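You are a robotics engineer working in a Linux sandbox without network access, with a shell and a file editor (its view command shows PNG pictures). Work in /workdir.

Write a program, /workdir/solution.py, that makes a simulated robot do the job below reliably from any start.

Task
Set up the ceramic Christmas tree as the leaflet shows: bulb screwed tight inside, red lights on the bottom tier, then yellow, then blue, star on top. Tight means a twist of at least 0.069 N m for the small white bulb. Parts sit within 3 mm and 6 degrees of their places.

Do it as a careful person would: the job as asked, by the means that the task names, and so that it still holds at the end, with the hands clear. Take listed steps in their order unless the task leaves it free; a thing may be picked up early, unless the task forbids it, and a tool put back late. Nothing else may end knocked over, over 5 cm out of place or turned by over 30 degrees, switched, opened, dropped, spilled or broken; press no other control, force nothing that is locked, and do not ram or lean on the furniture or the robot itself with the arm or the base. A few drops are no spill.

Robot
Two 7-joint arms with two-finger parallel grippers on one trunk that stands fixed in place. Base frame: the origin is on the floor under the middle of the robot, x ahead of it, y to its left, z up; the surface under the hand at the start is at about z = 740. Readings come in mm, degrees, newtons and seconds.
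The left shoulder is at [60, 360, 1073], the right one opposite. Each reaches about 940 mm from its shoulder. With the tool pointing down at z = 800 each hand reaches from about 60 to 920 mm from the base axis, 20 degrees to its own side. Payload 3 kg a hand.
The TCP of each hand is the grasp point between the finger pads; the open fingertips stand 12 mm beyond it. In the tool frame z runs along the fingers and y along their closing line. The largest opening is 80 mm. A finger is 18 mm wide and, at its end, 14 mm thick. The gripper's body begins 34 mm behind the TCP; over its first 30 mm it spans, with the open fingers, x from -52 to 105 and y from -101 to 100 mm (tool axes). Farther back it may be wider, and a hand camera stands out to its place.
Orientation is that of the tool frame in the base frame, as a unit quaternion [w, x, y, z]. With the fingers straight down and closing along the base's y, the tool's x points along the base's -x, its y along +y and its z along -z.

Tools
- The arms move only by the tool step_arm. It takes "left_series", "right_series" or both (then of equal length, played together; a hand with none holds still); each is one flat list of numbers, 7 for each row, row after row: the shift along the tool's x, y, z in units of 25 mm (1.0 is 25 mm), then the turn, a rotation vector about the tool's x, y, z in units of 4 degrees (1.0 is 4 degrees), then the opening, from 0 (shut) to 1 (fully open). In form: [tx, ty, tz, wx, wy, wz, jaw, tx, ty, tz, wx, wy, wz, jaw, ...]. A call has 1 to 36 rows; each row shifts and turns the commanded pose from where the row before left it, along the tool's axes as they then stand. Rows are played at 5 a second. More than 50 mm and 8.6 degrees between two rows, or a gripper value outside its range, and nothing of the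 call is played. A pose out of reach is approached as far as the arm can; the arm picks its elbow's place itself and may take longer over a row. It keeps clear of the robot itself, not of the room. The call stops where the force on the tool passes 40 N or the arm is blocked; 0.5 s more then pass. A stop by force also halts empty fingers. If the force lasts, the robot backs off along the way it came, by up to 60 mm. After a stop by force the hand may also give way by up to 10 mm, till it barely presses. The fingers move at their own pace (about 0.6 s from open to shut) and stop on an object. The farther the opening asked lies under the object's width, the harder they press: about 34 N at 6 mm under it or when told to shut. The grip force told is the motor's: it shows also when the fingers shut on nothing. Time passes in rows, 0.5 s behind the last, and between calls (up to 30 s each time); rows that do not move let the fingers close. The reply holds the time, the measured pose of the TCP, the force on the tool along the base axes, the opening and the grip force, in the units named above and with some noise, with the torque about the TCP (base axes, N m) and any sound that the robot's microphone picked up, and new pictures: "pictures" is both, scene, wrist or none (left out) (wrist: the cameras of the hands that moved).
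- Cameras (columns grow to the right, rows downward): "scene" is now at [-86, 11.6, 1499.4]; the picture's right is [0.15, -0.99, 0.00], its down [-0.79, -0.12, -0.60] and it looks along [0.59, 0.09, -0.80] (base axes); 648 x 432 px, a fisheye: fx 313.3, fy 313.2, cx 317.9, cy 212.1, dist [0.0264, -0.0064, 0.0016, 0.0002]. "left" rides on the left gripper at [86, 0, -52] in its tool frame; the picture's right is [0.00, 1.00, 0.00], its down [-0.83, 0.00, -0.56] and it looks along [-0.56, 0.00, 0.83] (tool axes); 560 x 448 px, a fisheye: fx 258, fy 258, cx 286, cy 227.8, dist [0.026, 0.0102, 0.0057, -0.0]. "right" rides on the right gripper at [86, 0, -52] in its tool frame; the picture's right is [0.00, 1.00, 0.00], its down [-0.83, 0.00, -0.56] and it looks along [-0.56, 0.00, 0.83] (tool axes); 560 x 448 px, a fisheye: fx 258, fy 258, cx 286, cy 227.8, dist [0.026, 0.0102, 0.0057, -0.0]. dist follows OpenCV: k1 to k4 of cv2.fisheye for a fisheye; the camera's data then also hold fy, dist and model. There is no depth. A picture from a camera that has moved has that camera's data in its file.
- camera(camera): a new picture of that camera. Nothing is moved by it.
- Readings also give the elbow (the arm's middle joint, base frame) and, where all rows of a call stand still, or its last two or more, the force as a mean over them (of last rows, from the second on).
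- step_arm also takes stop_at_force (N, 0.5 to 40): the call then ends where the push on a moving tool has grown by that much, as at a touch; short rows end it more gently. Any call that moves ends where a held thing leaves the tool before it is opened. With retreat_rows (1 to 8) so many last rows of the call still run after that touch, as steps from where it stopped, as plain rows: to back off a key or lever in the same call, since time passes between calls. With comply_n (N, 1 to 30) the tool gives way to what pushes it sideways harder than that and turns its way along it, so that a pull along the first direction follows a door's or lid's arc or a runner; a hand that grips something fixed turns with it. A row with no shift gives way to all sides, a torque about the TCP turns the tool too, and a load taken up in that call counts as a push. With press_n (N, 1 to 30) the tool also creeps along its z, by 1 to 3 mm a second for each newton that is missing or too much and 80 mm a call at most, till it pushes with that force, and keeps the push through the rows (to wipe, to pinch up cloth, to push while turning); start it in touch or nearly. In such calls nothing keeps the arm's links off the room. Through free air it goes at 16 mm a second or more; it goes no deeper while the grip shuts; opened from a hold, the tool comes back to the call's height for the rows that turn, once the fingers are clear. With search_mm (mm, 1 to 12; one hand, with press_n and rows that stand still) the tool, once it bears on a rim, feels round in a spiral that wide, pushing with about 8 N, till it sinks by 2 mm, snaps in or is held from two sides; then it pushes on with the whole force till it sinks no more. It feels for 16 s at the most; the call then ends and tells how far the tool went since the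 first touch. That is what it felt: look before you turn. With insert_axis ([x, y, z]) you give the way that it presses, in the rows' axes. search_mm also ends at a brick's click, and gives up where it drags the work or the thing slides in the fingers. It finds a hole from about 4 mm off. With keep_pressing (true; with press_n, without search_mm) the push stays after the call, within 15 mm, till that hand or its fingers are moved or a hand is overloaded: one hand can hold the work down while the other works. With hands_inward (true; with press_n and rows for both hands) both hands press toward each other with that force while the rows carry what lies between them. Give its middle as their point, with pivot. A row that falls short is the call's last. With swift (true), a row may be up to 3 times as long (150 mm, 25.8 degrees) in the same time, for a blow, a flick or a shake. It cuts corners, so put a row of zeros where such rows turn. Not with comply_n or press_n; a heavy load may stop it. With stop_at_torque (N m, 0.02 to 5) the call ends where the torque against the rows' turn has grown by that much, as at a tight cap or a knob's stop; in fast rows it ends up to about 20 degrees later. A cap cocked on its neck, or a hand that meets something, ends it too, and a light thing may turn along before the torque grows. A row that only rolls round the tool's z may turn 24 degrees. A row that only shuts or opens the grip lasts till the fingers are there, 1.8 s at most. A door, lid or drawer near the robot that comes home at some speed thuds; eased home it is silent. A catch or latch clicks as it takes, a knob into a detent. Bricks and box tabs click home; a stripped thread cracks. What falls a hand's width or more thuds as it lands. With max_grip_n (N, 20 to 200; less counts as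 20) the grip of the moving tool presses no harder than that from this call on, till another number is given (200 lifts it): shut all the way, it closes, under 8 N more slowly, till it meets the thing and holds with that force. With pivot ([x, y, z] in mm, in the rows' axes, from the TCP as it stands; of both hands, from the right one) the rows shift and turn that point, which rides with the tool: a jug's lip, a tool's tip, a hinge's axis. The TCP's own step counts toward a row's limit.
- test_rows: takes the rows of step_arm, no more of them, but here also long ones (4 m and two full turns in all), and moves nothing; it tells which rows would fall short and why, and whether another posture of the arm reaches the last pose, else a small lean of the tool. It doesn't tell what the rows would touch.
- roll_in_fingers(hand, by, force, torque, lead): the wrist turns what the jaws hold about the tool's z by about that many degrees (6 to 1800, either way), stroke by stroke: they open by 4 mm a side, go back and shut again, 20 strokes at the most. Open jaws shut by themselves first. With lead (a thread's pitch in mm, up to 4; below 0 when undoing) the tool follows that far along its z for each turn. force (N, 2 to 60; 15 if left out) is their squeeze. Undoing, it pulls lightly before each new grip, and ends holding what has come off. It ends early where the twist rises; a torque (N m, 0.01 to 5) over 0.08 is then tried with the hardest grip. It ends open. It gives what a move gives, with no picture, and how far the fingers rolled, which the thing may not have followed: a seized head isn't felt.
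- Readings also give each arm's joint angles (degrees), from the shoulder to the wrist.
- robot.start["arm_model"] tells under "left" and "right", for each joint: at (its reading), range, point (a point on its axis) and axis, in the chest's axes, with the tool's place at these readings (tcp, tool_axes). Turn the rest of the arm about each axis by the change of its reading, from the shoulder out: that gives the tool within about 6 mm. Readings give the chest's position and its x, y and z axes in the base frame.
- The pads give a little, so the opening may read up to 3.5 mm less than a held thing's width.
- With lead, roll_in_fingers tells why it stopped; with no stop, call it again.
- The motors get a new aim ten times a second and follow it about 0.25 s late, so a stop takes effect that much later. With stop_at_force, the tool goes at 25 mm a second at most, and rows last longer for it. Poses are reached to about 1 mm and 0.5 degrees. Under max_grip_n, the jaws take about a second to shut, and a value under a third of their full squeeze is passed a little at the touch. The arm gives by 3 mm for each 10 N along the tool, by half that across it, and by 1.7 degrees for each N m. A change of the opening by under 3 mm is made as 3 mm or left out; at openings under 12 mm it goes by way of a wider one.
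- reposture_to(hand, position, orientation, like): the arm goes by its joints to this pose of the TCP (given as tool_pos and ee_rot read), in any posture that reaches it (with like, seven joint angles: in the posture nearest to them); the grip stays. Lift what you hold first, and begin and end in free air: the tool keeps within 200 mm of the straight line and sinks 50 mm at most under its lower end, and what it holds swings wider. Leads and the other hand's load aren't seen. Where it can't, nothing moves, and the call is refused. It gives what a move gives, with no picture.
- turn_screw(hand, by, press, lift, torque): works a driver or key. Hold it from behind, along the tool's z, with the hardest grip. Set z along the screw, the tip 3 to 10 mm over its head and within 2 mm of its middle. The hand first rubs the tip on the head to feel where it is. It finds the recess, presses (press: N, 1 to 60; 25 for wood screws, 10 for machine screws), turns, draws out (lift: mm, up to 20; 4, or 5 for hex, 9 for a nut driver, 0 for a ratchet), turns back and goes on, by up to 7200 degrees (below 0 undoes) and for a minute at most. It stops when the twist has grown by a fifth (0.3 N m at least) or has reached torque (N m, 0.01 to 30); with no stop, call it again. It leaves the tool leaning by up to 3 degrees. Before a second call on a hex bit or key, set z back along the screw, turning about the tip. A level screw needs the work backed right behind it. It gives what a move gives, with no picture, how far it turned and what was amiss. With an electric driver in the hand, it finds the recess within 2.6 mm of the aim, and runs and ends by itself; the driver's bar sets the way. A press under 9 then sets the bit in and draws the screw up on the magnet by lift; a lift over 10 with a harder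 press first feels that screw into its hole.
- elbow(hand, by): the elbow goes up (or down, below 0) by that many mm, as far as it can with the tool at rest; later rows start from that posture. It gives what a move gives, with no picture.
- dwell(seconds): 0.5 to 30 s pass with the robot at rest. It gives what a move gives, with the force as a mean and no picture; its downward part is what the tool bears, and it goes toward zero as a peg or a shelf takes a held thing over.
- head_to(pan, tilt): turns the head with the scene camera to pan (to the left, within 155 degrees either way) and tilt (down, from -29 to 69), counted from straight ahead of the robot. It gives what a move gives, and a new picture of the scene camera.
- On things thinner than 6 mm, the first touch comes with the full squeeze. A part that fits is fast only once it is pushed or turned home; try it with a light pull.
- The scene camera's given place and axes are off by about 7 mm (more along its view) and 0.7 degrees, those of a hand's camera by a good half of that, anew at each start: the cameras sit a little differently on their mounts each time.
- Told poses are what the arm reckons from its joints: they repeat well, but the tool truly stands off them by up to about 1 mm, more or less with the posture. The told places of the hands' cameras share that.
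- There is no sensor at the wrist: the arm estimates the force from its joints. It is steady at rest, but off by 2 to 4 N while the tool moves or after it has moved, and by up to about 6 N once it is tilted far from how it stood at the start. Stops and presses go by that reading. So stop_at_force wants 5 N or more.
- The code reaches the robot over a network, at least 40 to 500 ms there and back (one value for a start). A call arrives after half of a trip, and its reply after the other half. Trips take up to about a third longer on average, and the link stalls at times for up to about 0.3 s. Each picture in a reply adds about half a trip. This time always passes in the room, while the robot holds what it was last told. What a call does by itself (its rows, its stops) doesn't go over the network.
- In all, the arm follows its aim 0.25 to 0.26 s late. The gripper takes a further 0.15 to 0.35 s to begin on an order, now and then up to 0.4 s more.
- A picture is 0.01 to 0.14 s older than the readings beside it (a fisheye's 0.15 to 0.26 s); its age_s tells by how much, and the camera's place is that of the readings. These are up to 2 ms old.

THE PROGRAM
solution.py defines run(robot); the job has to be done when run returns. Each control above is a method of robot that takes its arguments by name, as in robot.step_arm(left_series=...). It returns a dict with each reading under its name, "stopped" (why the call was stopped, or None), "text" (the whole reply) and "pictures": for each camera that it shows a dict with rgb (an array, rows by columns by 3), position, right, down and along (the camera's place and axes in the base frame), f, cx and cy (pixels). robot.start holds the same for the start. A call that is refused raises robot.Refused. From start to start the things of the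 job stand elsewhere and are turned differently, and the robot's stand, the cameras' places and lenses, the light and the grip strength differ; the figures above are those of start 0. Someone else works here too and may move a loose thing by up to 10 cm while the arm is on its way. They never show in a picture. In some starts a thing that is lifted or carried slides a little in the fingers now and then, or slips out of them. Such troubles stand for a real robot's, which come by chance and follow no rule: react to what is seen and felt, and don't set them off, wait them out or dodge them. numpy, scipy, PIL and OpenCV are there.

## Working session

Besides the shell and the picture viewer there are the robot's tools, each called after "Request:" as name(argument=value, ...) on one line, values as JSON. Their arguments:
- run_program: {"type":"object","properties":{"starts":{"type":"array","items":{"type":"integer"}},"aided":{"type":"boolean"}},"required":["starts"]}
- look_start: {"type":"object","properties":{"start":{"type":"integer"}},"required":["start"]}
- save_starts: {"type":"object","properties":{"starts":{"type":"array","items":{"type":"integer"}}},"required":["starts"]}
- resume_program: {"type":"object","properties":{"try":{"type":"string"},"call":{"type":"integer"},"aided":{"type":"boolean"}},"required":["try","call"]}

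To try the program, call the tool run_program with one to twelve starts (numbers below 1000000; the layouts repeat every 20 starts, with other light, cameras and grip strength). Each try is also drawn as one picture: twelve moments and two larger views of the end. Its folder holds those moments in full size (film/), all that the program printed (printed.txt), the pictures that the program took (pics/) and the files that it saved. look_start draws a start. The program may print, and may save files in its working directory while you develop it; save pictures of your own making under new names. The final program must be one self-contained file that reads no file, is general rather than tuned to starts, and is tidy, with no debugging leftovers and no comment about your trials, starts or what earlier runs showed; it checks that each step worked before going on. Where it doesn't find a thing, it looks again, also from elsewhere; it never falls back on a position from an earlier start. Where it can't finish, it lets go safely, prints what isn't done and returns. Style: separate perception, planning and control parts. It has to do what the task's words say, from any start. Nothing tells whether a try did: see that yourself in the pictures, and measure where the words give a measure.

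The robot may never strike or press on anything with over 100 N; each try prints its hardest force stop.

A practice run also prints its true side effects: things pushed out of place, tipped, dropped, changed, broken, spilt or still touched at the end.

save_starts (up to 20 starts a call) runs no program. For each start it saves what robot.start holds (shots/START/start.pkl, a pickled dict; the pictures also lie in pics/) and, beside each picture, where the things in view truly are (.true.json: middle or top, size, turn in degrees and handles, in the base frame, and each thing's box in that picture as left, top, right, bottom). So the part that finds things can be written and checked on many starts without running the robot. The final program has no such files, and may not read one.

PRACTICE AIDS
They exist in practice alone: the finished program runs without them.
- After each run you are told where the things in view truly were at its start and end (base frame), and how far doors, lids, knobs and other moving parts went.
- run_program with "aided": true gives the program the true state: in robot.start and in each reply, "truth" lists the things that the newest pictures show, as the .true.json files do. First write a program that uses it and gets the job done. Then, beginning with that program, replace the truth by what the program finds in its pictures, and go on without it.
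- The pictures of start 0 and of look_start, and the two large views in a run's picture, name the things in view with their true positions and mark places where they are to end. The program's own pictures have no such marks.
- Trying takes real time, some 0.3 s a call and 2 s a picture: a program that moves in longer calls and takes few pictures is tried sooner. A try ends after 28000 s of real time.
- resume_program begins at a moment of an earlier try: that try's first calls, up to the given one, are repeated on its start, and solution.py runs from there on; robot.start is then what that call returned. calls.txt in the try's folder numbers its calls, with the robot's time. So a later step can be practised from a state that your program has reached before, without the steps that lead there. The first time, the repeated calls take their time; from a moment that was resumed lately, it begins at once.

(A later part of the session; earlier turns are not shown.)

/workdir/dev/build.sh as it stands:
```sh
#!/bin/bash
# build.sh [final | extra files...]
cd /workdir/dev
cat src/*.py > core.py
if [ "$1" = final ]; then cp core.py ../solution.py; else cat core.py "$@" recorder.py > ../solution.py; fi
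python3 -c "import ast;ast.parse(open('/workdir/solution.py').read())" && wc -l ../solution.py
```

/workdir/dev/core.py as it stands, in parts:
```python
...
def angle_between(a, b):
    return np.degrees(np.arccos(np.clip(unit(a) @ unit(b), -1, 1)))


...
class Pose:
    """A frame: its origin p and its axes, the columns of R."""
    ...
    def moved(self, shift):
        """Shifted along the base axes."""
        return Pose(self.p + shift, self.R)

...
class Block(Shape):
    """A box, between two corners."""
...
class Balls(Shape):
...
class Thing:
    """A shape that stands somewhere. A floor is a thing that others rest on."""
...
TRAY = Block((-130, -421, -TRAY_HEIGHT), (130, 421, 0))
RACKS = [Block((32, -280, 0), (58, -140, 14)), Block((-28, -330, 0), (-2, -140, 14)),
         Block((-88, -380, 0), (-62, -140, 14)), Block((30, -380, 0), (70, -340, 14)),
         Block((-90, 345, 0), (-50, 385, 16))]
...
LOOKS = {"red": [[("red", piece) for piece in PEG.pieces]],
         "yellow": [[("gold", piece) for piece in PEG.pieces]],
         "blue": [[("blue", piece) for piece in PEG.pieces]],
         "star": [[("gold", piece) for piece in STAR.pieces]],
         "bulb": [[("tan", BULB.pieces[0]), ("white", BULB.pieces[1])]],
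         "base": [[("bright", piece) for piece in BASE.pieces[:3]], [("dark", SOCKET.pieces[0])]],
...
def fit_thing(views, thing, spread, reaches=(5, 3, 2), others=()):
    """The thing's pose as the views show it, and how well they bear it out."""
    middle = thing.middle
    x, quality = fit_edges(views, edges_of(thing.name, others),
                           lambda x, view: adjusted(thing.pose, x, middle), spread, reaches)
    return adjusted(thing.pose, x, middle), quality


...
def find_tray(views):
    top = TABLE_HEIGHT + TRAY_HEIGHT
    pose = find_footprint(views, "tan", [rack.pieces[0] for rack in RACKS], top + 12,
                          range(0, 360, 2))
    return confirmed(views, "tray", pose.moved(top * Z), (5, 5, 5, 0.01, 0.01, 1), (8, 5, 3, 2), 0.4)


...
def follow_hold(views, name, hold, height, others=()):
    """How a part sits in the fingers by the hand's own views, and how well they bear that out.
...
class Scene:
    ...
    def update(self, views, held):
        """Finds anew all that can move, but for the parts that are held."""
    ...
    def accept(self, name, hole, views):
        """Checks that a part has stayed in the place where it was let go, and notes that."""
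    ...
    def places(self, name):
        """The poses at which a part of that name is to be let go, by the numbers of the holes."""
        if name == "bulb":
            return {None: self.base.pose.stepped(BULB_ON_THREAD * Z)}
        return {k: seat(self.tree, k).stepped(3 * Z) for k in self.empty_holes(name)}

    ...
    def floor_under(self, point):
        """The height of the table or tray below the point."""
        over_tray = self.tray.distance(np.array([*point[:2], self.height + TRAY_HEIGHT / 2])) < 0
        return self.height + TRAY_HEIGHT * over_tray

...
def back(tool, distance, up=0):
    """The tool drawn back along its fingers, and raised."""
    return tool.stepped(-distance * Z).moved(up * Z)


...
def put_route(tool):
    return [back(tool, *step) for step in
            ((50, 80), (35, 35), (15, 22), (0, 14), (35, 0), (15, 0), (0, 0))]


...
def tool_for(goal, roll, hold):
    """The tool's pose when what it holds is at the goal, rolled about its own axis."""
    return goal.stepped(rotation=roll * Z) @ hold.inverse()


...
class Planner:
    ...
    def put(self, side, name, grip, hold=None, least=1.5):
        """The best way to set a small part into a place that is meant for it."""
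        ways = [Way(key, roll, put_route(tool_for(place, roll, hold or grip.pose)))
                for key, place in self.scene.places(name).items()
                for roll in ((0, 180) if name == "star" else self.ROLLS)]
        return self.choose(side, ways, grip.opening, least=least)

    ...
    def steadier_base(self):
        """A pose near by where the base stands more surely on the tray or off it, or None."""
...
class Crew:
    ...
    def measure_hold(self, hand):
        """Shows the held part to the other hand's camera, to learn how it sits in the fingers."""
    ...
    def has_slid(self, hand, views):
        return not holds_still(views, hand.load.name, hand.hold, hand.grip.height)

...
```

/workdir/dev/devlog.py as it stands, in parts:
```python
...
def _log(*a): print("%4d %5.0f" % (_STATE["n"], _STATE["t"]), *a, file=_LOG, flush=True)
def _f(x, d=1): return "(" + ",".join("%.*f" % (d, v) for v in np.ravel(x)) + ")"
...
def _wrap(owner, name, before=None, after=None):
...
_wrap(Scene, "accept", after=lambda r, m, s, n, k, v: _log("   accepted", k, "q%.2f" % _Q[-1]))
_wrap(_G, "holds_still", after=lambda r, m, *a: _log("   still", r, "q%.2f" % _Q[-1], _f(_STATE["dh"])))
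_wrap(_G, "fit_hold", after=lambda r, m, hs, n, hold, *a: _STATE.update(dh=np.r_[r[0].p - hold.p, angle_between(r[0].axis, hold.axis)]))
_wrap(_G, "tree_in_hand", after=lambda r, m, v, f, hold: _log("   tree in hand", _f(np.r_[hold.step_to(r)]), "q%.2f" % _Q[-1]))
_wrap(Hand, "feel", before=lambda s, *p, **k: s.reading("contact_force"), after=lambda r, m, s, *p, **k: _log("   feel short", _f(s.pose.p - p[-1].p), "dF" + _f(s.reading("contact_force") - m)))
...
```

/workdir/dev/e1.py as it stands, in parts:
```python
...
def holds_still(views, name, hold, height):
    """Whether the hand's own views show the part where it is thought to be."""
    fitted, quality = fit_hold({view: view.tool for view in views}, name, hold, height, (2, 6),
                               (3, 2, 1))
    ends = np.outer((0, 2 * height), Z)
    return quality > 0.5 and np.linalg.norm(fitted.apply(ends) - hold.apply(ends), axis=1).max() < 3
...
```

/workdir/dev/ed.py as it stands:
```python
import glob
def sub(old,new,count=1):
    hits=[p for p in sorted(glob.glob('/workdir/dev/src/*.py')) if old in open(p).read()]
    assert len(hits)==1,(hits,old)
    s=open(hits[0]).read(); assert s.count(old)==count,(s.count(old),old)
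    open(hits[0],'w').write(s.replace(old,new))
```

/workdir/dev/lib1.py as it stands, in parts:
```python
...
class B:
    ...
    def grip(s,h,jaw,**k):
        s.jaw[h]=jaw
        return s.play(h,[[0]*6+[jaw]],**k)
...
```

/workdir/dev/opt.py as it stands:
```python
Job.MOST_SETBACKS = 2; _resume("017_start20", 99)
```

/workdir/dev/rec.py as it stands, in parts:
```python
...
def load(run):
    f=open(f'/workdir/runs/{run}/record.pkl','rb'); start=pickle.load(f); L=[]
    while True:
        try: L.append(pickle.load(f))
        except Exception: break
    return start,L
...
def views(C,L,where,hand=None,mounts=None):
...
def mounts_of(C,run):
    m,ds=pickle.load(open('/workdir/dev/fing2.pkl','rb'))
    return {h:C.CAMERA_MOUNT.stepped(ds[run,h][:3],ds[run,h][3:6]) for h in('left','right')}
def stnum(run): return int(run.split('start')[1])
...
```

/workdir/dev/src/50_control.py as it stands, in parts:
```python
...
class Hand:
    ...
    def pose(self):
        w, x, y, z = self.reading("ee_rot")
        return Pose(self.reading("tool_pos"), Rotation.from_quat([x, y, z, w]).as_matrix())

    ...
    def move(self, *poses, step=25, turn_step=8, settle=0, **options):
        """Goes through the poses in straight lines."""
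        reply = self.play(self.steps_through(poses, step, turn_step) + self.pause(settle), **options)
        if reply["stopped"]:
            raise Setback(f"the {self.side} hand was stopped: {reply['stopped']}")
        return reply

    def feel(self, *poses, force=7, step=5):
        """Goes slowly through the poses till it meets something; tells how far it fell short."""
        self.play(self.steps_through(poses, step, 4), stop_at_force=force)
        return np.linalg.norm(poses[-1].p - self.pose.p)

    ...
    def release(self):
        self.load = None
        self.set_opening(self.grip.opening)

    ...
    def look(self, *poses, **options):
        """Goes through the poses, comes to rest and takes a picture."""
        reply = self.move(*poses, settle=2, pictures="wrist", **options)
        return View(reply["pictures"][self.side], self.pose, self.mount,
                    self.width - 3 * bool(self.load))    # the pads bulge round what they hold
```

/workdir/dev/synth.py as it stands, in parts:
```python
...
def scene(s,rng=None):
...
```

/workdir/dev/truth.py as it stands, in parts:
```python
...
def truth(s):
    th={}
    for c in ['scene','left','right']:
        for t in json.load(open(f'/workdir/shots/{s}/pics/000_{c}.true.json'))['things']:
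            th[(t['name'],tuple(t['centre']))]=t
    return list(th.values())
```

```bash
cd /workdir/dev; cat > e2.py <<'EOF'
from ed import sub
sub('''    def has_slid(self, hand, views):
        return not holds_still(views, hand.load.name, hand.hold, hand.grip.height)
''','''    def keeps_hold(self, hand, views, others=()):
        """Tells whether the held part has slid no more than a little, and takes that much up."""
        hold, quality = follow_hold(views, hand.load.name, hand.hold, hand.grip.height, others)
        kept = quality > 0.45 and np.linalg.norm(hold.p - hand.hold.p) < 2.5
        if kept:
            hand.hold = hold
        return kept

    def push_in(self, hand, place, roll):
        """Lowers the held part into the place; tells whether it went in, or else draws it back."""
        far, near, beside, above, *_, tool = put_route(tool_for(place, roll, hand.hold))
        hand.move(beside, above, step=12)
        if hand.feel(tool, force=6, step=3) < 3 and self.keeps_hold(
                hand, [hand.look()], [Thing("hole", HOLE, place)]):
            return True
        hand.move(above, step=6)
        hand.move(near, far)
        return False
''')
sub('''            if attempt > 0 or not self.has_slid(hand, views):
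                tool = tool_for(scene.places(part.name)[put.goal], put.roll, hand.hold)
                far, near, _, above, *_ = route = put_route(tool)
                hand.move(*route[2:4], step=12)
                if hand.feel(tool, force=6, step=3) < 3 and not self.has_slid(hand, [hand.look()]):
                    hand.release()
                    hand.move(back(tool, 35), step=10)
                    scene.accept(part.name, put.goal, [hand.look(near), hand.look(far)])
                    return True
                hand.move(above, step=6)
                hand.move(near, far)
            self.measure_hold(hand)
''','''            if (self.keeps_hold(hand, views) or attempt > 0) and self.push_in(
                    hand, scene.places(part.name)[put.goal], put.roll):
                far, near = put_route(hand.pose)[:2]
                hand.release()
                hand.move(back(hand.pose, 35), step=10)
                scene.accept(part.name, put.goal, [hand.look(near), hand.look(far)])
                return True
            self.measure_hold(hand)
''')
sub('''STEM_LENGTH = 11
''','''HOLE = Balls(np.array([3 * Z]), np.array([8.0]))    # stands for all that hides a stem in its hole
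STEM_LENGTH = 11
''')
sub("hand.pose.p[2] < target.p[2] + 3 or not exact","hand.pose.p[2] < target.p[2] + 4.5 or not exact")
sub('''            hand.feel(target.moved(-3 * Z), step=3)
''','''            hand.feel(target.moved(-4 * Z), step=3)
''')
EOF
python3 e2.py
python3 - <<'EOF'
s=open('/workdir/dev/devlog.py').read()
s=s.replace('''_wrap(_G, "holds_still", after=lambda r, m, *a: _log("   still", r, "q%.2f" % _Q[-1], _f(_STATE["dh"])))
_wrap(_G, "fit_hold", after=lambda r, m, hs, n, hold, *a: _STATE.update(dh=np.r_[r[0].p - hold.p, angle_between(r[0].axis, hold.axis)]))
''','''_wrap(_G, "follow_hold", after=lambda r, m, v, n, hold, *a: _log("   follow", _f(r[0].p - hold.p), "q%.2f" % r[1]))
''')
open('/workdir/dev/devlog.py','w').write(s)
EOF
cat t_scene.py t_surv.py; cat recorder.py; cat /workdir/runs/018_start20/log.txt | head -60
```

```text
from shp0 import *
import os
for run in sys.argv[1:] or RUNS:
    st,L=load(run); T=truth(stnum(run)%20); V=views(C,L,'survey',None,mounts_of(C,run)); t0=time.time()
    S=Scene(V); S.update(V,[]); s=run[-2:]+' n=%d %s'%(len(S.loose),S.filled)
    for p in S.loose:
        t=min([t for t in T if short(t['name'])==p.name],key=lambda t:np.linalg.norm(p.middle-t['centre'])); e=np.linalg.norm(p.middle-t['centre'])
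        if e>8: s+=' FALSE %s %s'%(p.name,p.middle.round())
        elif t['tilt']>20 or p.pose.tilt>10: s+=' (%s e%.0f t%.0f/%d h%.0f y%d)'%(p.name[:3],e,p.pose.tilt,t['tilt'],heading_of(p.pose.axis),t['yaw'])
    l=S.tray.pose.inverse()@S.leaflet.pose
    print(s,'leaf',l.p.round(),heading_of(l.R[:,0]).round(),'%.0fs'%(time.time()-t0),flush=True)
    pickle.dump(dict(leaf=S.leaflet.pose,tray=S.tray.pose,loose=[(p.name,p.pose) for p in S.loose]),open('scene_%d.pkl'%(stnum(run)%20),'wb'))
from rec import *; import core as C,time
from core import *
def draw(V,things,f='a.png',sel=None,scale=1):
    I=[]
    for v in V if sel is None else [V[k] for k in sel]:
        im=cv2.resize(v.rgb,None,fx=scale,fy=scale,interpolation=cv2.INTER_CUBIC).copy()
        for t in things:
            if t.name=='tree': P=v.project(t.pose.apply(HOLES))
            else: P=np.vstack([v.project(p) for _,p,_ in edges_of(t.name)(v,t.pose)])
            for u in (P+.5)*scale-.5: cv2.circle(im,tuple(np.int32(np.round(u))),1,(255,0,255),-1)
        I.append(im[::-1,::-1])
    n=3 if len(I)>4 else 2
    while len(I)%n: I.append(I[0]*0)
    cv2.imwrite(f,np.vstack([np.hstack(I[k:k+n]) for k in range(0,len(I),n)])[...,::-1])
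if __name__=='__main__':
  for run in sys.argv[1:] or RUNS:
    st,L=load(run); T=truth(stnum(run)%20); V=views(C,L,'survey',None,mounts_of(C,run)); t0=time.time()
    g=lambda n:[t for t in T if short(t['name'])==n][0]
    star=g('star'); tt=Pose((*star['centre'][:2],752),turn(Z,star['yaw']+90))@Pose((-50,360,-3))
    tray=find_tray(V); table=tray.pose.p[2]-9; out=[tray]
    s='%s tray %s %.1f'%(run[-2:],(tray.pose.p-tt.p).round(1),heading_of(tray.pose.R[:,0])-star['yaw']-90)
    try:
        leaf=find_leaflet(V,table); out+=[leaf]; s+=' leaf %s %.0f'%(leaf.pose.p.round(),heading_of(leaf.pose.R[:,0]))
        tree=find_tree(V,table,[leaf])[0]; out+=[tree]; s+=' tree %s %.1f t%.1f'%((tree.pose.p-[*g('tree')['centre'][:2],749]).round(1),heading_of(tree.pose.R[:,0])-g('tree')['yaw'],tree.pose.tilt)
        base=find_base(V,table,[leaf,tree]); out+=[base]; s+=' base %s t%.1f'%((base.middle-g('base')['centre']).round(1),base.pose.tilt)
    except Setback as e: s+=' !! '+str(e)
    print(s,'%.0fs'%(time.time()-t0),flush=True)
    if len(sys.argv)>1: draw(V,out,sel=[1,2,3,6],scale=1.5)


# ---- development only: records every call
import pickle, sys, time, traceback
_run = run
def _pack(reply):
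    r = dict(reply)
    r["pictures"] = {k: dict(p, rgb=cv2.imencode(".png", np.ascontiguousarray(p["rgb"]))[1]) for k, p in (reply.get("pictures") or {}).items()}
    return r
class _Recorder:
    def __init__(s, robot):
        s._r, s.start, s.Refused = robot, robot.start, robot.Refused
        s._f = open("record.pkl", "wb"); pickle.dump(_pack(robot.start), s._f); s._n = 0
    def __getattr__(s, tool):
        def call(**k):
            stack = []; f = sys._getframe(1)
            while f and len(stack) < 12: stack.append(f.f_code.co_name); f = f.f_back
            try: reply = getattr(s._r, tool)(**k)
            except s._r.Refused as e:
                pickle.dump((tool, k, str(e), stack), s._f); s._f.flush(); raise
            pickle.dump((tool, k, _pack(reply), stack), s._f); s._f.flush()
            return reply
        return call
def run(robot):
    t = time.time(); c = time.process_time()
    try: _run(_Recorder(robot))
    except Exception: print(traceback.format_exc()[-1500:])
    print("real %.0f s, cpu %.0f s" % (time.time() - t, time.process_time() - c))
  99     0 CARRY tree left (492,221,749) (552,-9,782) turn-40
 105   280    refind base d(-0.4,1.0,-0.9) t0.5 q0.97 err(0.5,0.5,-1.7) tt0
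 106   283    refind tree d(0.4,0.4,0.4) t0.2 q0.91 err(-1.5,2.5,1.0) tt0
 107   285    refind tree d(0.3,0.3,-0.4) t0.1 q0.86 err(-1.1,2.6,0.6) tt0
 109   289    feel short (0.3,0.3,0.0) dF(-1.0,-0.7,0.1)
 110   290    grasp w34.9 off(-0.2,-0.0,-0.1) a0.1
 113   299    tree in hand (0.2,-0.5,0.9,-0.5,-0.2,0.2) q0.88
 115   303    feel short (0.3,0.1,6.3) dF(2.4,-1.8,1.1)
 117   305    tree in hand (-0.0,-0.3,-0.2,-0.2,-0.0,0.0) q0.88
 119   308    feel short (-0.3,0.2,5.7) dF(-0.9,1.3,0.8)
 122   314    refind tree d(-0.6,0.9,-0.7) t0.1 q0.86 err(0.2,3.1,0.9) tt0
 122   314 TAKE red right g0 (641,-396,758) t4 s-0.3
 128   326    confirm red d(0.2,1.6,-0.9) t1.2 q1.00 err(-0.3,-0.7,-0.4) tt0
 129   328    refind red d(-1.0,0.6,-0.6) t0.3 q0.94 err(-1.0,-0.0,-1.0) tt0
 131   331    feel short (0.2,-0.1,0.0) dF(-1.0,-2.1,0.4)
 132   332    refine red d(0.8,-1.2,0.8) t0.3 q0.86 err(-0.2,-1.2,-0.3) tt0
 133   334    grasp w11.0 off(0.5,0.0,-1.4) a0.0
 135   336  INSERT
 139   344    refind tree d(0.1,-1.7,-1.0) t0.0 q1.00 err(0.1,1.5,-0.1) tt0
 139   344    still True q1.00 (-1.3,-0.0,1.2,3.0)
 141   347    feel short (-0.4,-1.0,0.7) dF(-1.6,-1.4,-0.3)
 142   348    still True q0.58 (-0.1,-0.2,-0.2,2.0)
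 146   354    accepted 1 q0.97
 146   354 TAKE red right g1 (716,-136,766) t4 s-0.9
 150   364    confirm red d(-0.7,-0.2,-0.6) t4.4 q1.00 err(-1.6,-1.6,-0.4) tt0
 151   366    refind red d(0.5,0.0,-1.0) t0.2 q0.95 err(0.1,-1.6,-1.3) tt0
 153   369    feel short (0.1,-0.5,-1.3) dF(-0.2,-1.0,-0.4)
 154   370    refine red d(-1.0,0.4,0.8) t0.4 q0.97 err(-0.9,-1.2,-0.6) tt0
 155   372    grasp w10.9 off(0.7,0.0,-1.9) a0.1
 157   375  INSERT
 162   384    refind tree d(0.4,-0.9,-0.2) t0.2 q1.00 err(0.4,0.8,-0.3) tt0
 162   384    still False q0.94 (-2.9,-0.1,1.4,6.0)
 162   384  STATION
 176   413    hold change (0.9,0.1,0.0,0.0,-1.0,-0.0) q0.86
 179   420    refind tree d(-0.4,-0.2,-0.0) t0.3 q1.00 err(-0.2,0.6,-0.4) tt0
 181   424    feel short (0.4,0.1,0.1) dF(1.8,-0.6,-1.2)
 182   425    still True q0.62 (-0.4,-0.1,0.5,0.3)
 186   431    accepted 0 q1.00
 186   431 TAKE red right g1 (664,-103,766) t3 s-0.3
 191   439    confirm red d(-0.0,-0.0,-0.7) t0.8 q1.00 err(0.0,-1.0,-0.3) tt0
 192   441    refind red d(-0.5,-0.1,-0.7) t0.1 q1.00 err(-0.7,-1.0,-1.0) tt0
 194   444    feel short (-0.1,-0.1,-0.6) dF(2.1,-1.6,4.2)
 195   445    refine red d(0.3,0.0,0.4) t0.2 q0.99 err(-0.4,-1.0,-0.5) tt0
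 196   447    grasp w11.0 off(-0.1,0.0,-0.9) a0.3
 198   450  INSERT
 201   454    refind tree d(-0.4,1.9,0.6) t0.3 q1.00 err(-0.3,2.7,0.2) tt0
 201   454    still True q1.00 (-1.4,-0.1,0.7,4.5)
 203   458    feel short (-0.4,0.6,-0.4) dF(0.1,-0.2,0.6)
 204   459    still True q0.56 (2.0,-0.2,-1.5,2.1)
 208   465    accepted 2 q1.00
 208   465 TAKE red left g0 (475,-183,767) t2 s-1.4
 216   482    confirm red d(1.8,-0.4,-0.3) t3.3 q1.00 err(0.0,-0.3,0.8) tt0
 217   484    refind red d(-0.1,-0.2,-0.5) t0.1 q1.00 err(0.9,-0.5,0.3) tt0
 219   487    feel short (0.4,0.6,-0.0) dF(-1.5,2.6,1.4)
 220   488    refine red d(0.5,-0.2,-0.2) t0.2 q0.99 err(1.4,-0.7,0.1) tt0
 221   490    grasp w11.0 off(-0.2,-0.0,0.4) a0.2
 223   492  INSERT
 229   504    refind tree d(1.4,0.8,1.0) t0.5 q0.75 err(-0.4,2.6,1.2) tt0
 229   504    still True q0.95 (-1.6,0.0,0.7,3.4)
 231   507    feel short (0.2,-1.1,0.3) dF(0.3,-2.0,0.4)
```

```bash
cd /workdir/dev; ./build.sh devlog.py >/dev/null; cat > t_tray.py <<'EOF'
from shp0 import *
import core
R0=list(RACKS)
D=[]
for run in RUNS[:6]:
    st,L=load(run); T=truth(stnum(run)%20); V=views(C,L,'survey',None,mounts_of(C,run))[:8]
    tray=find_tray(V); D.append((V,tray))
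def trial(groups):
    LOOKS['tray']=groups; out=[]
    for V,tray in D:
        p,q=fit_thing(V,tray,(5,5,5,.01,.01,1),(3,2,2)); out.append((p.p[2]-749,q))
    return np.round(np.array(out).T,2).tolist()
g=lambda b,dz=0,d=0:[("tan",Block(b.low-(d,d,0),b.high+(d,d,dz)).pieces[0])]
print('all',trial([g(TRAY)]+[g(b) for b in R0]))
print('racks',trial([g(b) for b in R0]))
print('tray',trial([g(TRAY)]))
print('racks+1',trial([g(b,1) for b in R0]))
print('all+1',trial([g(TRAY,1)]+[g(b,1) for b in R0]))
print('tray+2',trial([g(TRAY,2)]+[g(b) for b in R0]))
EOF
python3 t_tray.py
```

```text
all [[0.93, 1.71, 0.85, 0.62, 0.64, 0.94], [0.9, 0.87, 0.9, 0.89, 0.86, 0.87]]
racks [[0.93, 1.71, 0.45, 0.43, 0.57, 0.55], [0.92, 0.9, 0.92, 0.91, 0.9, 0.89]]
tray [[-0.52, 0.99, 1.66, -0.04, -0.11, 0.59], [0.83, 0.78, 0.83, 0.84, 0.78, 0.87]]
racks+1 [[0.42, 1.2, -0.05, -0.09, 0.07, 0.07], [0.92, 0.9, 0.91, 0.9, 0.9, 0.88]]
all+1 [[0.37, 1.16, 0.34, 0.05, 0.09, 0.42], [0.9, 0.86, 0.89, 0.88, 0.86, 0.86]]
tray+2 [[0.44, 1.34, 0.45, 0.07, 0.16, 0.4], [0.9, 0.87, 0.9, 0.89, 0.86, 0.88]]
```

```bash
cd /workdir/dev; cat > e3.py <<'EOF'
from ed import sub
sub('''RACKS = [Block((32, -280, 0), (58, -140, 14)), Block((-28, -330, 0), (-2, -140, 14)),
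         Block((-88, -380, 0), (-62, -140, 14)), Block((30, -380, 0), (70, -340, 14)),
         Block((-90, 345, 0), (-50, 385, 16))]''','''RACKS = [Block((32, -280, 0), (58, -140, 15)), Block((-28, -330, 0), (-2, -140, 15)),
         Block((-88, -380, 0), (-62, -140, 15)), Block((30, -380, 0), (70, -340, 15)),
         Block((-90, 345, 0), (-50, 385, 17))]''')
sub('''        elif thing is self.base:
            pose, quality = fit_thing(views, thing, (3, 3, 2, 1, 1, 0.01),
''','''        elif thing is self.base:
            floor = self.floor_under(thing.pose.p)
            if abs(floor - thing.pose.p[2]) < 3:
                thing.pose = Pose((*thing.pose.p[:2], floor), thing.pose.R)
            pose, quality = fit_thing(views, thing, (3, 3, 0.5, 1, 1, 0.01),
''')
sub('''    def steadier_base(self):''','''    def steadier_base(self):''')
EOF
python3 e3.py; echo 'Job.MOST_SETBACKS = 3' > opt.py; ./build.sh devlog.py opt.py
```

```text
2167 ../solution.py
```

Request:
run_program(starts=[20,22], aided=true)

```text
start 20: the program ran to its end; ended at 1703 s after 871 calls; force stops 0; side effects: none; picture: runs/019_start20/film.png
truly, at the start (base frame, mm): tree base middle [552.0, -7.0, 770.0], turned -117.0 degrees; ceramic tree middle [494.0, 219.0, 842.0], turned 27.0 degrees; red peg light middle [476.0, -182.0, 766.0], turned 146.0 degrees; red peg light middle [717.0, -135.0, 766.0], turned -9.0 degrees; red peg light middle [642.0, -395.0, 757.0], turned 80.0 degrees; red peg light middle [665.0, -102.0, 766.0], turned -177.0 degrees; red peg light middle [434.0, -302.0, 757.0], turned 46.0 degrees; yellow peg light middle [494.0, -133.0, 766.0], turned 51.0 degrees; yellow peg light middle [498.0, -396.0, 757.0], turned -76.0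 degrees; yellow peg light middle [717.0, 1.0, 766.0], turned -162.0 degrees; yellow peg light middle [552.0, -320.0, 766.0], turned -100.0 degrees; blue peg light middle [456.0, -140.0, 757.0], turned 53.0 degrees; blue peg light middle [701.0, -48.0, 766.0], turned 36.0 degrees; blue peg light middle [487.0, -227.0, 766.0], turned -99.0 degrees; orange star middle [640.0, -330.0, 780.0], turned -90.0 degrees; small white bulb middle [675.0, 197.0, 759.0], turned 1.0 degrees
truly, at the end (base frame, mm): tree base middle [554.0, -9.0, 770.0], turned -118.0 degrees; ceramic tree middle [553.0, -11.0, 876.0], turned -13.0 degrees; red peg light middle [471.0, -16.0, 805.0], turned 133.0 degrees; red peg light middle [522.0, 67.0, 805.0], turned -144.0 degrees; red peg light middle [534.0, -90.0, 805.0], turned 37.0 degrees; red peg light middle [625.0, -53.0, 805.0], turned -175.0 degrees; red peg light middle [616.0, 45.0, 805.0], turned -88.0 degrees; yellow peg light middle [605.0, 22.0, 847.0], turned -101.0 degrees; yellow peg light middle [522.0, 42.0, 847.0], turned 61.0 degrees; yellow peg light middle [502.0, -41.0, 847.0], turned -147.0 degrees; yellow peg light middle [585.0, -60.0, 847.0], turned 168.0 degrees; blue peg light middle [592.0, 2.0, 887.0], turned 170.0 degrees; blue peg light middle [525.0, 18.0, 887.0], turned -117.0 degrees; blue peg light middle [545.0, -48.0, 887.0], turned -25.0 degrees; orange star middle [554.0, -9.0, 987.0], turned -13.0 degrees
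Looking again: the blue part doesn't go in.
Looking again: the blue part doesn't go in.
real 2406 s, cpu 74 s

start 22: the program ran to its end; ended at 1356 s after 727 calls; force stops 0; side effects: none; picture: runs/019_start22/film.png
truly, at the start (base frame, mm): tree base middle [659.0, 211.0, 770.0], turned -91.0 degrees; ceramic tree middle [596.0, 430.0, 842.0], turned 71.0 degrees; red peg light middle [659.0, 294.0, 766.0], turned 169.0 degrees; red peg light middle [741.0, 65.0, 766.0], turned -88.0 degrees; red peg light middle [562.0, 98.0, 766.0], turned -178.0 degrees; red peg light middle [796.0, -181.0, 755.0], turned -90.0 degrees; red peg light middle [567.0, -202.0, 766.0], turned 177.0 degrees; yellow peg light middle [739.0, 107.0, 766.0], turned -48.0 degrees; yellow peg light middle [744.0, 274.0, 766.0], turned -57.0 degrees; yellow peg light middle [671.0, 92.0, 766.0], turned -67.0 degrees; yellow peg light middle [759.0, -61.0, 766.0], turned -60.0 degrees; blue peg light middle [622.0, 107.0, 766.0], turned -102.0 degrees; blue peg light middle [817.0, 260.0, 757.0], turned 67.0 degrees; blue peg light middle [765.0, 185.0, 766.0], turned 126.0 degrees; orange star middle [723.0, -150.0, 780.0], turned -91.0 degrees; small white bulb middle [742.0, 559.0, 759.0], turned 45.0 degrees
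truly, at the end (base frame, mm): tree base middle [658.0, 211.0, 770.0], turned -92.0 degrees; ceramic tree middle [687.0, 216.0, 880.0], turned 97.0 degrees; red peg light middle [710.0, 139.0, 806.0], turned -142.0 degrees; red peg light middle [602.0, 254.0, 820.0], turned 142.0 degrees; red peg light middle [615.0, 157.0, 821.0], turned 63.0 degrees; yellow peg light middle [634.0, 252.0, 858.0], turned -158.0 degrees; yellow peg light middle [728.0, 178.0, 845.0], turned -124.0 degrees; yellow peg light middle [645.0, 168.0, 858.0], turned -87.0 degrees; blue peg light middle [501.0, 5.0, 757.0], turned 109.0 degrees; blue peg light middle [411.0, 109.0, 757.0], turned 35.0 degrees; blue peg light middle [407.0, -94.0, 746.0], turned 172.0 degrees; orange star middle [723.0, -150.0, 780.0], turned -91.0 degrees
Looking again: reposture_to was refused: it found no way there; nothing moved.
Looking again: the blue part slipped out of the fingers.
Looking again: the tree is not where it was.
Looking again: the tree's holes are not to be seen.
Not done: blue, star
real 2006 s, cpu 73 s
```

View /workdir/runs/019_start22/film.png

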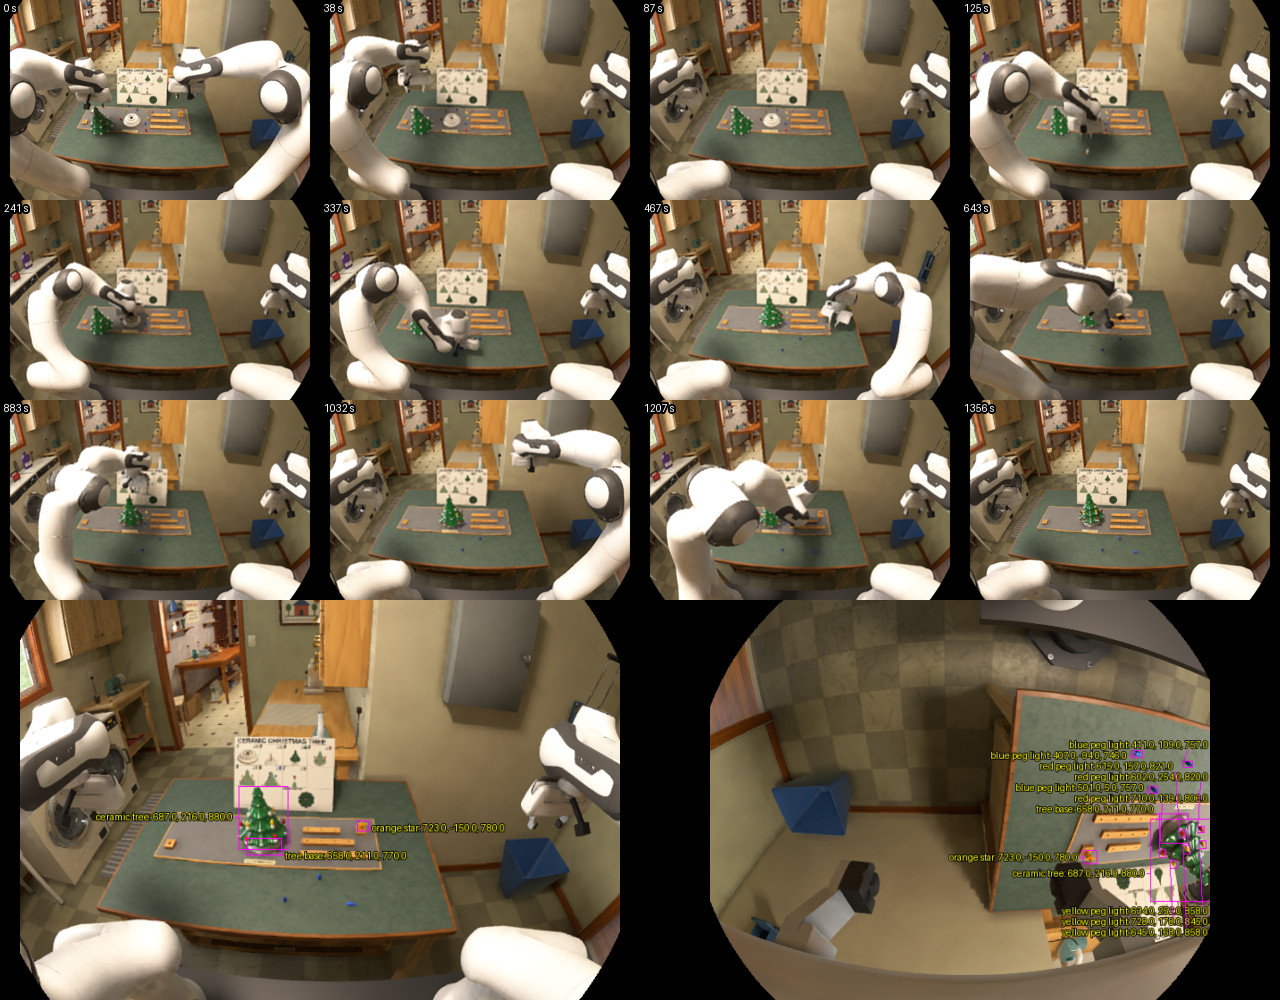

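```bash
cd /workdir/runs; grep -v -E "confirm|refine|refind (red|yellow|blue)" 019_start22/log.txt | cut -c1-110 | awk '{$1=$1};1' | head -230
```

```text
11 16 mount (-2.87,-2.14,0.34,-0.01,0.21,-0.31) q0.75
19 29 mount (0.11,4.82,4.75,0.08,0.03,-0.30) q1.00
20 32 SURVEY
44 68 tray (678.6,209.6,749.7) tree (593.9,428.7,748.9) base (658.4,209.9,750.1) loose 14 filled 0
44 68 TAKE bulb left g7 (742,556,761) t89 s-0.2
49 94 refind bulb d(0.1,-0.2,-0.1) t90.8 q0.94 err(-0.0,-0.5,1.1) tt90
51 97 feel short (0.1,0.1,0.4) dF(-0.3,-0.2,-0.7)
53 100 grasp w19.6 off(-0.2,-0.0,0.3) a0.4
55 103 ASIDE
60 112 feel short (-0.2,0.5,0.3) dF(-0.7,1.0,2.1)
64 118 refind bulb d(0.3,0.5,0.4) t91.2 q0.96 err(0.2,0.3,1.1) tt90
64 118 TAKE bulb left g0 (393,199,751) t91 s-0.2
69 128 refind bulb d(0.3,0.1,-0.2) t89.7 q0.86 err(0.8,0.6,1.3) tt90
71 131 feel short (0.6,-0.3,0.1) dF(-1.1,0.2,-0.4)
73 134 grasp w19.6 off(-0.9,0.0,1.1) a1.0
75 136 INSERT
80 145 refind base d(-0.3,0.9,-0.5) t0.1 q0.80 err(-0.9,-0.1,0.6) tt0
80 145 follow (-0.2,-0.1,0.4) q0.78
82 149 feel short (0.0,-0.5,2.9) dF(0.4,-0.3,0.2)
83 150 follow (-0.3,-0.1,-0.5) q1.00
87 156 accepted None q0.80
87 156 SCREW
92 164 refind base d(-0.0,0.6,-0.3) t0.5 q0.99 err(0.2,0.4,0.3) tt0
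94 167 feel short (-0.5,0.6,-0.7) dF(-0.2,1.0,0.3)
96 241 stopped: the twist at the wrist rose to the torque asked for
96 241 roll 1043.0 8
99 250 feel short (0.3,0.0,6.2) dF(0.9,-1.6,1.9)
100 251 TAKE red left g3 (658,293,767) t0 s-0.1
106 262 feel short (-0.5,0.1,-0.0) dF(-0.7,0.0,0.5)
108 265 grasp w11.1 off(-0.5,-0.0,1.1) a0.2
110 268 ASIDE
114 276 feel short (-0.1,-0.2,0.3) dF(1.5,0.5,0.1)
118 281 TAKE blue left g2 (764,184,767) t0 s-0.2
125 294 feel short (0.8,0.1,0.3) dF(0.1,-0.5,-0.9)
127 297 grasp w10.7 off(-0.1,0.0,1.0) a0.1
129 300 ASIDE
132 306 feel short (0.4,0.3,0.5) dF(-1.1,-0.1,0.4)
136 312 TAKE blue left g3 (816,259,762) t13 s-0.3
142 326 feel short (0.8,0.6,-0.6) dF(1.7,-1.2,0.2)
144 328 grasp w10.9 off(1.1,0.0,-1.3) a0.1
146 331 ASIDE
150 339 feel short (0.5,0.2,0.5) dF(0.2,-1.0,0.2)
154 344 CARRY tree left (594,429,749) (658,211,783) turn-0
159 356 refind base d(-0.6,-1.3,0.4) t0.2 q0.97 err(-0.4,-0.9,0.7) tt0
160 358 refind tree d(-0.7,1.1,0.4) t0.2 q0.91 err(-2.7,0.2,0.8) tt0
161 360 refind tree d(0.1,-0.1,-0.1) t0.3 q0.90 err(-2.6,0.2,0.7) tt0
163 364 feel short (-0.6,-0.1,-0.5) dF(0.0,0.9,-1.6)
164 366 grasp w34.7 off(0.0,-0.0,-0.1) a0.1
167 374 tree in hand (0.6,-0.3,-0.3,-0.1,-0.2,-0.2) q0.78
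169 378 feel short (0.5,-0.0,3.2) dF(0.6,-0.6,1.9)
172 384 refind tree d(-0.6,0.1,0.2) t0.3 q0.90 err(-2.4,1.3,0.6) tt0
172 384 TAKE red left g0 (400,273,757) t0 s-0.2
179 397 feel short (-0.0,-0.1,0.2) dF(-0.6,-0.7,-0.6)
181 400 grasp w11.1 off(-0.4,-0.0,1.1) a0.2
183 402 INSERT
188 411 refind tree d(-0.1,0.7,0.2) t0.2 q1.00 err(-2.5,1.8,0.9) tt0
188 411 follow (-0.2,-0.2,0.2) q0.98
190 414 feel short (-0.7,0.3,0.0) dF(0.1,-1.2,0.5)
191 415 follow (-0.2,-0.4,-0.4) q0.76
195 421 accepted 1 q0.97
195 421 TAKE red right g0 (561,97,767) t0 s-0.9
204 439 feel short (0.4,-0.1,-0.5) dF(0.4,-1.4,1.2)
206 442 grasp w11.1 off(-1.4,0.0,0.5) a0.2
208 444 INSERT
211 449 refind tree d(1.5,0.5,-0.5) t0.3 q1.00 err(-1.7,1.3,0.4) tt0
211 449 follow (-0.2,0.0,0.2) q0.92
213 453 feel short (-0.2,0.7,-0.7) dF(1.6,1.6,1.3)
214 454 follow (-0.2,0.6,-0.5) q0.79
218 460 accepted 4 q1.00
218 460 TAKE red right g0 (567,-203,767) t0 s-0.2
224 470 feel short (0.0,-0.1,0.1) dF(-2.0,0.9,1.8)
226 473 grasp w11.1 off(-0.0,-0.0,0.5) a0.1
228 475 INSERT
232 485 refind tree d(-0.5,-1.0,0.3) t0.6 q1.00 err(-2.2,0.9,0.7) tt0
232 485 follow (-0.4,-0.0,0.7) q0.91
234 488 feel short (0.6,-0.2,-0.2) dF(-1.0,0.0,-0.4)
235 490 follow (0.0,-0.1,0.1) q0.90
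239 496 accepted 3 q0.97
239 496 CARRY tree left (658,210,783) (658,210,783) turn30
245 508 refind tree d(-0.7,-0.0,-0.2) t0.2 q1.00 err(-2.3,0.3,0.5) tt0
246 509 refind tree d(-0.0,0.1,-0.2) t0.1 q0.94 err(-2.2,0.3,0.3) tt0
248 512 feel short (-0.6,-0.8,-0.5) dF(-0.2,0.0,-0.5)
249 514 grasp w34.7 off(0.5,0.0,-0.4) a0.4
252 518 tree in hand (0.8,-0.4,0.7,-0.3,-0.1,-0.3) q0.88
254 520 feel short (0.2,-0.7,4.4) dF(-3.4,0.8,9.2)
257 527 refind tree d(-0.5,0.4,0.1) t0.3 q0.94 err(-2.0,-0.4,1.2) tt0
257 527 TAKE red right g5 (795,-182,755) t89 s-3.1
266 544 feel short (0.0,0.3,-0.8) dF(0.6,-1.3,-0.2)
268 547 grasp w10.8 off(-0.2,0.0,-1.0) a1.4
270 549 INSERT
277 560 refind tree d(-0.0,0.7,-1.2) t0.2 q0.78 err(-2.0,-0.6,0.0) tt0
277 560 follow (0.2,-0.2,0.8) q0.97
279 564 feel short (0.8,0.3,-0.1) dF(-0.4,-1.8,2.1)
280 565 follow (0.1,0.1,0.9) q1.00
284 570 accepted 2 q1.00
284 570 TAKE red left g2 (740,64,767) t0 s-4.1
295 592 feel short (0.2,-0.1,0.5) dF(0.6,-1.0,0.7)
297 595 grasp w11.1 off(-0.2,-0.0,0.3) a0.2
299 597 ASIDE
302 603 feel short (-0.4,-1.2,0.2) dF(0.0,0.4,1.6)
306 609 TAKE red left g1 (499,-72,758) t0 s-0.2
312 618 feel short (-0.5,-0.3,-1.4) dF(1.5,0.2,-1.1)
314 621 grasp w11.1 off(-0.3,0.0,-0.8) a0.1
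316 623 INSERT
321 631 refind tree d(-0.3,0.6,0.5) t0.2 q1.00 err(-1.4,0.1,0.6) tt0
321 631 follow (-0.7,-0.1,0.2) q1.00
323 634 feel short (0.7,-0.3,6.7) dF(0.2,1.7,-1.2)
325 637 STATION
340 667 hold change (0.6,0.0,0.3,-0.2,-4.4,-0.0) q0.94
340 667 ASIDE
344 675 feel short (0.2,0.1,0.2) dF(-0.3,0.7,1.4)
348 681 TAKE red left g1 (500,-72,757) t0 s-0.3
354 690 feel short (0.4,-0.4,-0.6) dF(1.4,1.2,-0.7)
356 693 grasp w10.9 off(-0.8,-0.0,0.2) a0.1
358 696 INSERT
363 705 refind tree d(0.2,0.3,-0.4) t0.2 q1.00 err(-2.3,0.3,0.1) tt0
363 705 follow (-0.6,-0.0,0.3) q0.99
365 709 feel short (0.2,-0.1,5.5) dF(0.2,0.5,2.3)
367 712 STATION
382 742 hold change (0.4,0.0,0.2,-0.0,-1.7,-0.0) q0.85
386 751 refind tree d(0.1,0.5,0.1) t0.3 q1.00 err(-2.2,0.7,0.2) tt0
386 751 follow (-0.4,-0.1,0.3) q1.00
388 754 feel short (-0.4,0.5,-0.1) dF(-0.7,0.3,-0.6)
389 755 follow (0.1,0.2,0.1) q1.00
393 761 accepted 0 q1.00
393 761 TAKE yellow left g1 (759,-62,767) t0 s-0.7
401 777 feel short (0.3,0.1,-0.1) dF(0.3,0.3,3.1)
403 780 grasp w11.1 off(-0.3,-0.0,0.5) a0.1
405 782 INSERT
409 792 refind tree d(-0.2,0.3,0.4) t0.2 q1.00 err(-2.6,0.2,0.6) tt0
409 792 follow (0.2,-0.1,0.4) q0.79
411 796 feel short (0.5,-0.1,7.6) dF(-0.4,-1.2,-0.4)
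413 798 STATION
429 829 hold change (-1.8,0.1,1.1,-0.1,-2.9,-0.0) q0.83
429 829 ASIDE
433 837 feel short (-0.6,-0.0,0.6) dF(-2.1,-0.2,0.3)
437 842 TAKE yellow left g0 (499,-72,758) t0 s-0.6
444 852 feel short (0.0,-1.1,0.5) dF(0.0,1.4,-0.2)
446 855 grasp w11.1 off(0.7,-0.0,0.1) a0.3
448 858 INSERT
453 866 refind tree d(-0.0,-0.2,0.2) t0.2 q0.80 err(-2.4,0.0,0.8) tt0
453 866 follow (-0.4,-0.2,0.3) q0.86
455 870 feel short (-0.3,-0.7,-0.1) dF(-0.2,-2.0,0.5)
456 871 follow (-0.0,-0.5,-0.3) q0.65
460 877 accepted 8 q0.94
460 877 TAKE yellow left g1 (670,91,767) t0 s-1.0
469 893 feel short (0.5,-0.2,0.3) dF(-0.3,0.8,0.7)
471 897 grasp w10.9 off(0.1,-0.0,1.0) a0.2
473 899 INSERT
476 904 refind tree d(0.1,-1.1,0.1) t0.4 q1.00 err(-2.6,-0.3,0.9) tt0
476 904 follow (0.2,0.3,0.6) q0.87
478 908 feel short (0.6,0.7,-0.2) dF(0.7,0.6,-0.4)
479 909 follow (0.2,-0.3,0.2) q0.95
483 914 accepted 6 q1.00
483 914 TAKE yellow left g1 (743,272,767) t0 s-0.4
491 930 feel short (0.1,-0.7,0.2) dF(-1.8,0.2,0.0)
493 934 grasp w11.1 off(-0.1,0.0,0.7) a0.1
495 936 INSERT
498 941 refind tree d(0.1,-1.1,0.1) t0.4 q1.00 err(-1.4,-0.3,1.0) tt0
498 941 follow (0.4,0.1,-0.1) q0.83
500 945 feel short (0.3,0.0,-0.4) dF(-0.6,0.1,-0.1)
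501 946 follow (0.1,0.0,-0.1) q0.81
505 952 accepted 7 q0.91
505 952 TAKE yellow right g1 (738,106,766) t0 s-0.5
515 972 feel short (0.3,0.3,0.6) dF(1.1,-0.4,1.3)
517 976 grasp w11.1 off(0.2,-0.0,-0.7) a0.2
519 978 INSERT
520 980 !! reposture_to was refused: it found no way there; nothing moved q0.77
523 988 SURVEY
546 1025 tray (678.6,209.6,749.7) tree (657.7,209.6,782.9) base (657.7,209.5,748.9) loose 4 filled 8
546 1025 INSERT
550 1039 refind tree d(-0.3,0.5,0.3) t0.1 q1.00 err(-1.6,-0.8,0.8) tt0
550 1039 follow (0.6,-0.1,1.1) q0.91
552 1043 feel short (-0.5,0.4,7.6) dF(1.0,0.5,1.4)
554 1046 STATION
569 1074 hold change (-1.7,-0.0,0.4,-0.1,-0.2,-0.0) q0.76
573 1086 refind tree d(0.1,-0.1,0.0) t0.0 q1.00 err(-1.5,-1.0,0.8) tt0
573 1086 follow (-0.6,-0.0,0.3) q0.86
575 1089 feel short (0.2,-0.0,0.3) dF(1.9,-1.6,1.7)
576 1090 follow (0.0,-0.1,0.1) q1.00
580 1096 accepted 5 q0.71
580 1096 TAKE blue left g0 (501,2,758) t0 s-0.3
591 1120 feel short (-0.6,-0.6,-0.0) dF(-1.1,0.9,1.2)
593 1122 grasp w11.1 off(0.4,-0.0,-0.1) a0.2
595 1125 INSERT
600 1133 refind tree d(-2.4,1.9,1.5) t0.2 q1.00 err(-3.5,1.0,2.3) tt0
600 1133 follow (-0.4,0.2,0.4) q0.94
602 1136 feel short (0.6,0.1,6.9) dF(-0.6,-1.5,0.4)
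604 1139 STATION
612 1154 stopped: stopped (left hand): the held thing left the tool; the commanded pose is now the measur
612 1154 !! the blue part slipped out of the fingers q1.00
614 1157 SURVEY
638 1194 tray (678.6,209.6,749.7) tree (657.1,210.2,783.4) base (657.1,210.1,749.4) loose 4 filled 9
638 1194 TAKE blue left g0 (621,106,770) t0 s-1.5
646 1214 feel short (-0.3,-0.2,-0.2) dF(-1.2,1.3,1.0)
648 1217 grasp w11.1 off(-1.2,0.0,1.6) a0.0
650 1220 INSERT
655 1232 !! the tree is not where it was q0.00
657 1237 SURVEY
680 1274 !! the tree's holes are not to be seen q0.25
693 1297 !! the tree's holes are not to be seen q0.12
714 1334 !! the tree's holes are not to be seen q0.23
714 1334 ASIDE
719 1346 feel short (0.9,-0.3,0.1) dF(0.7,0.2,0.3)
```

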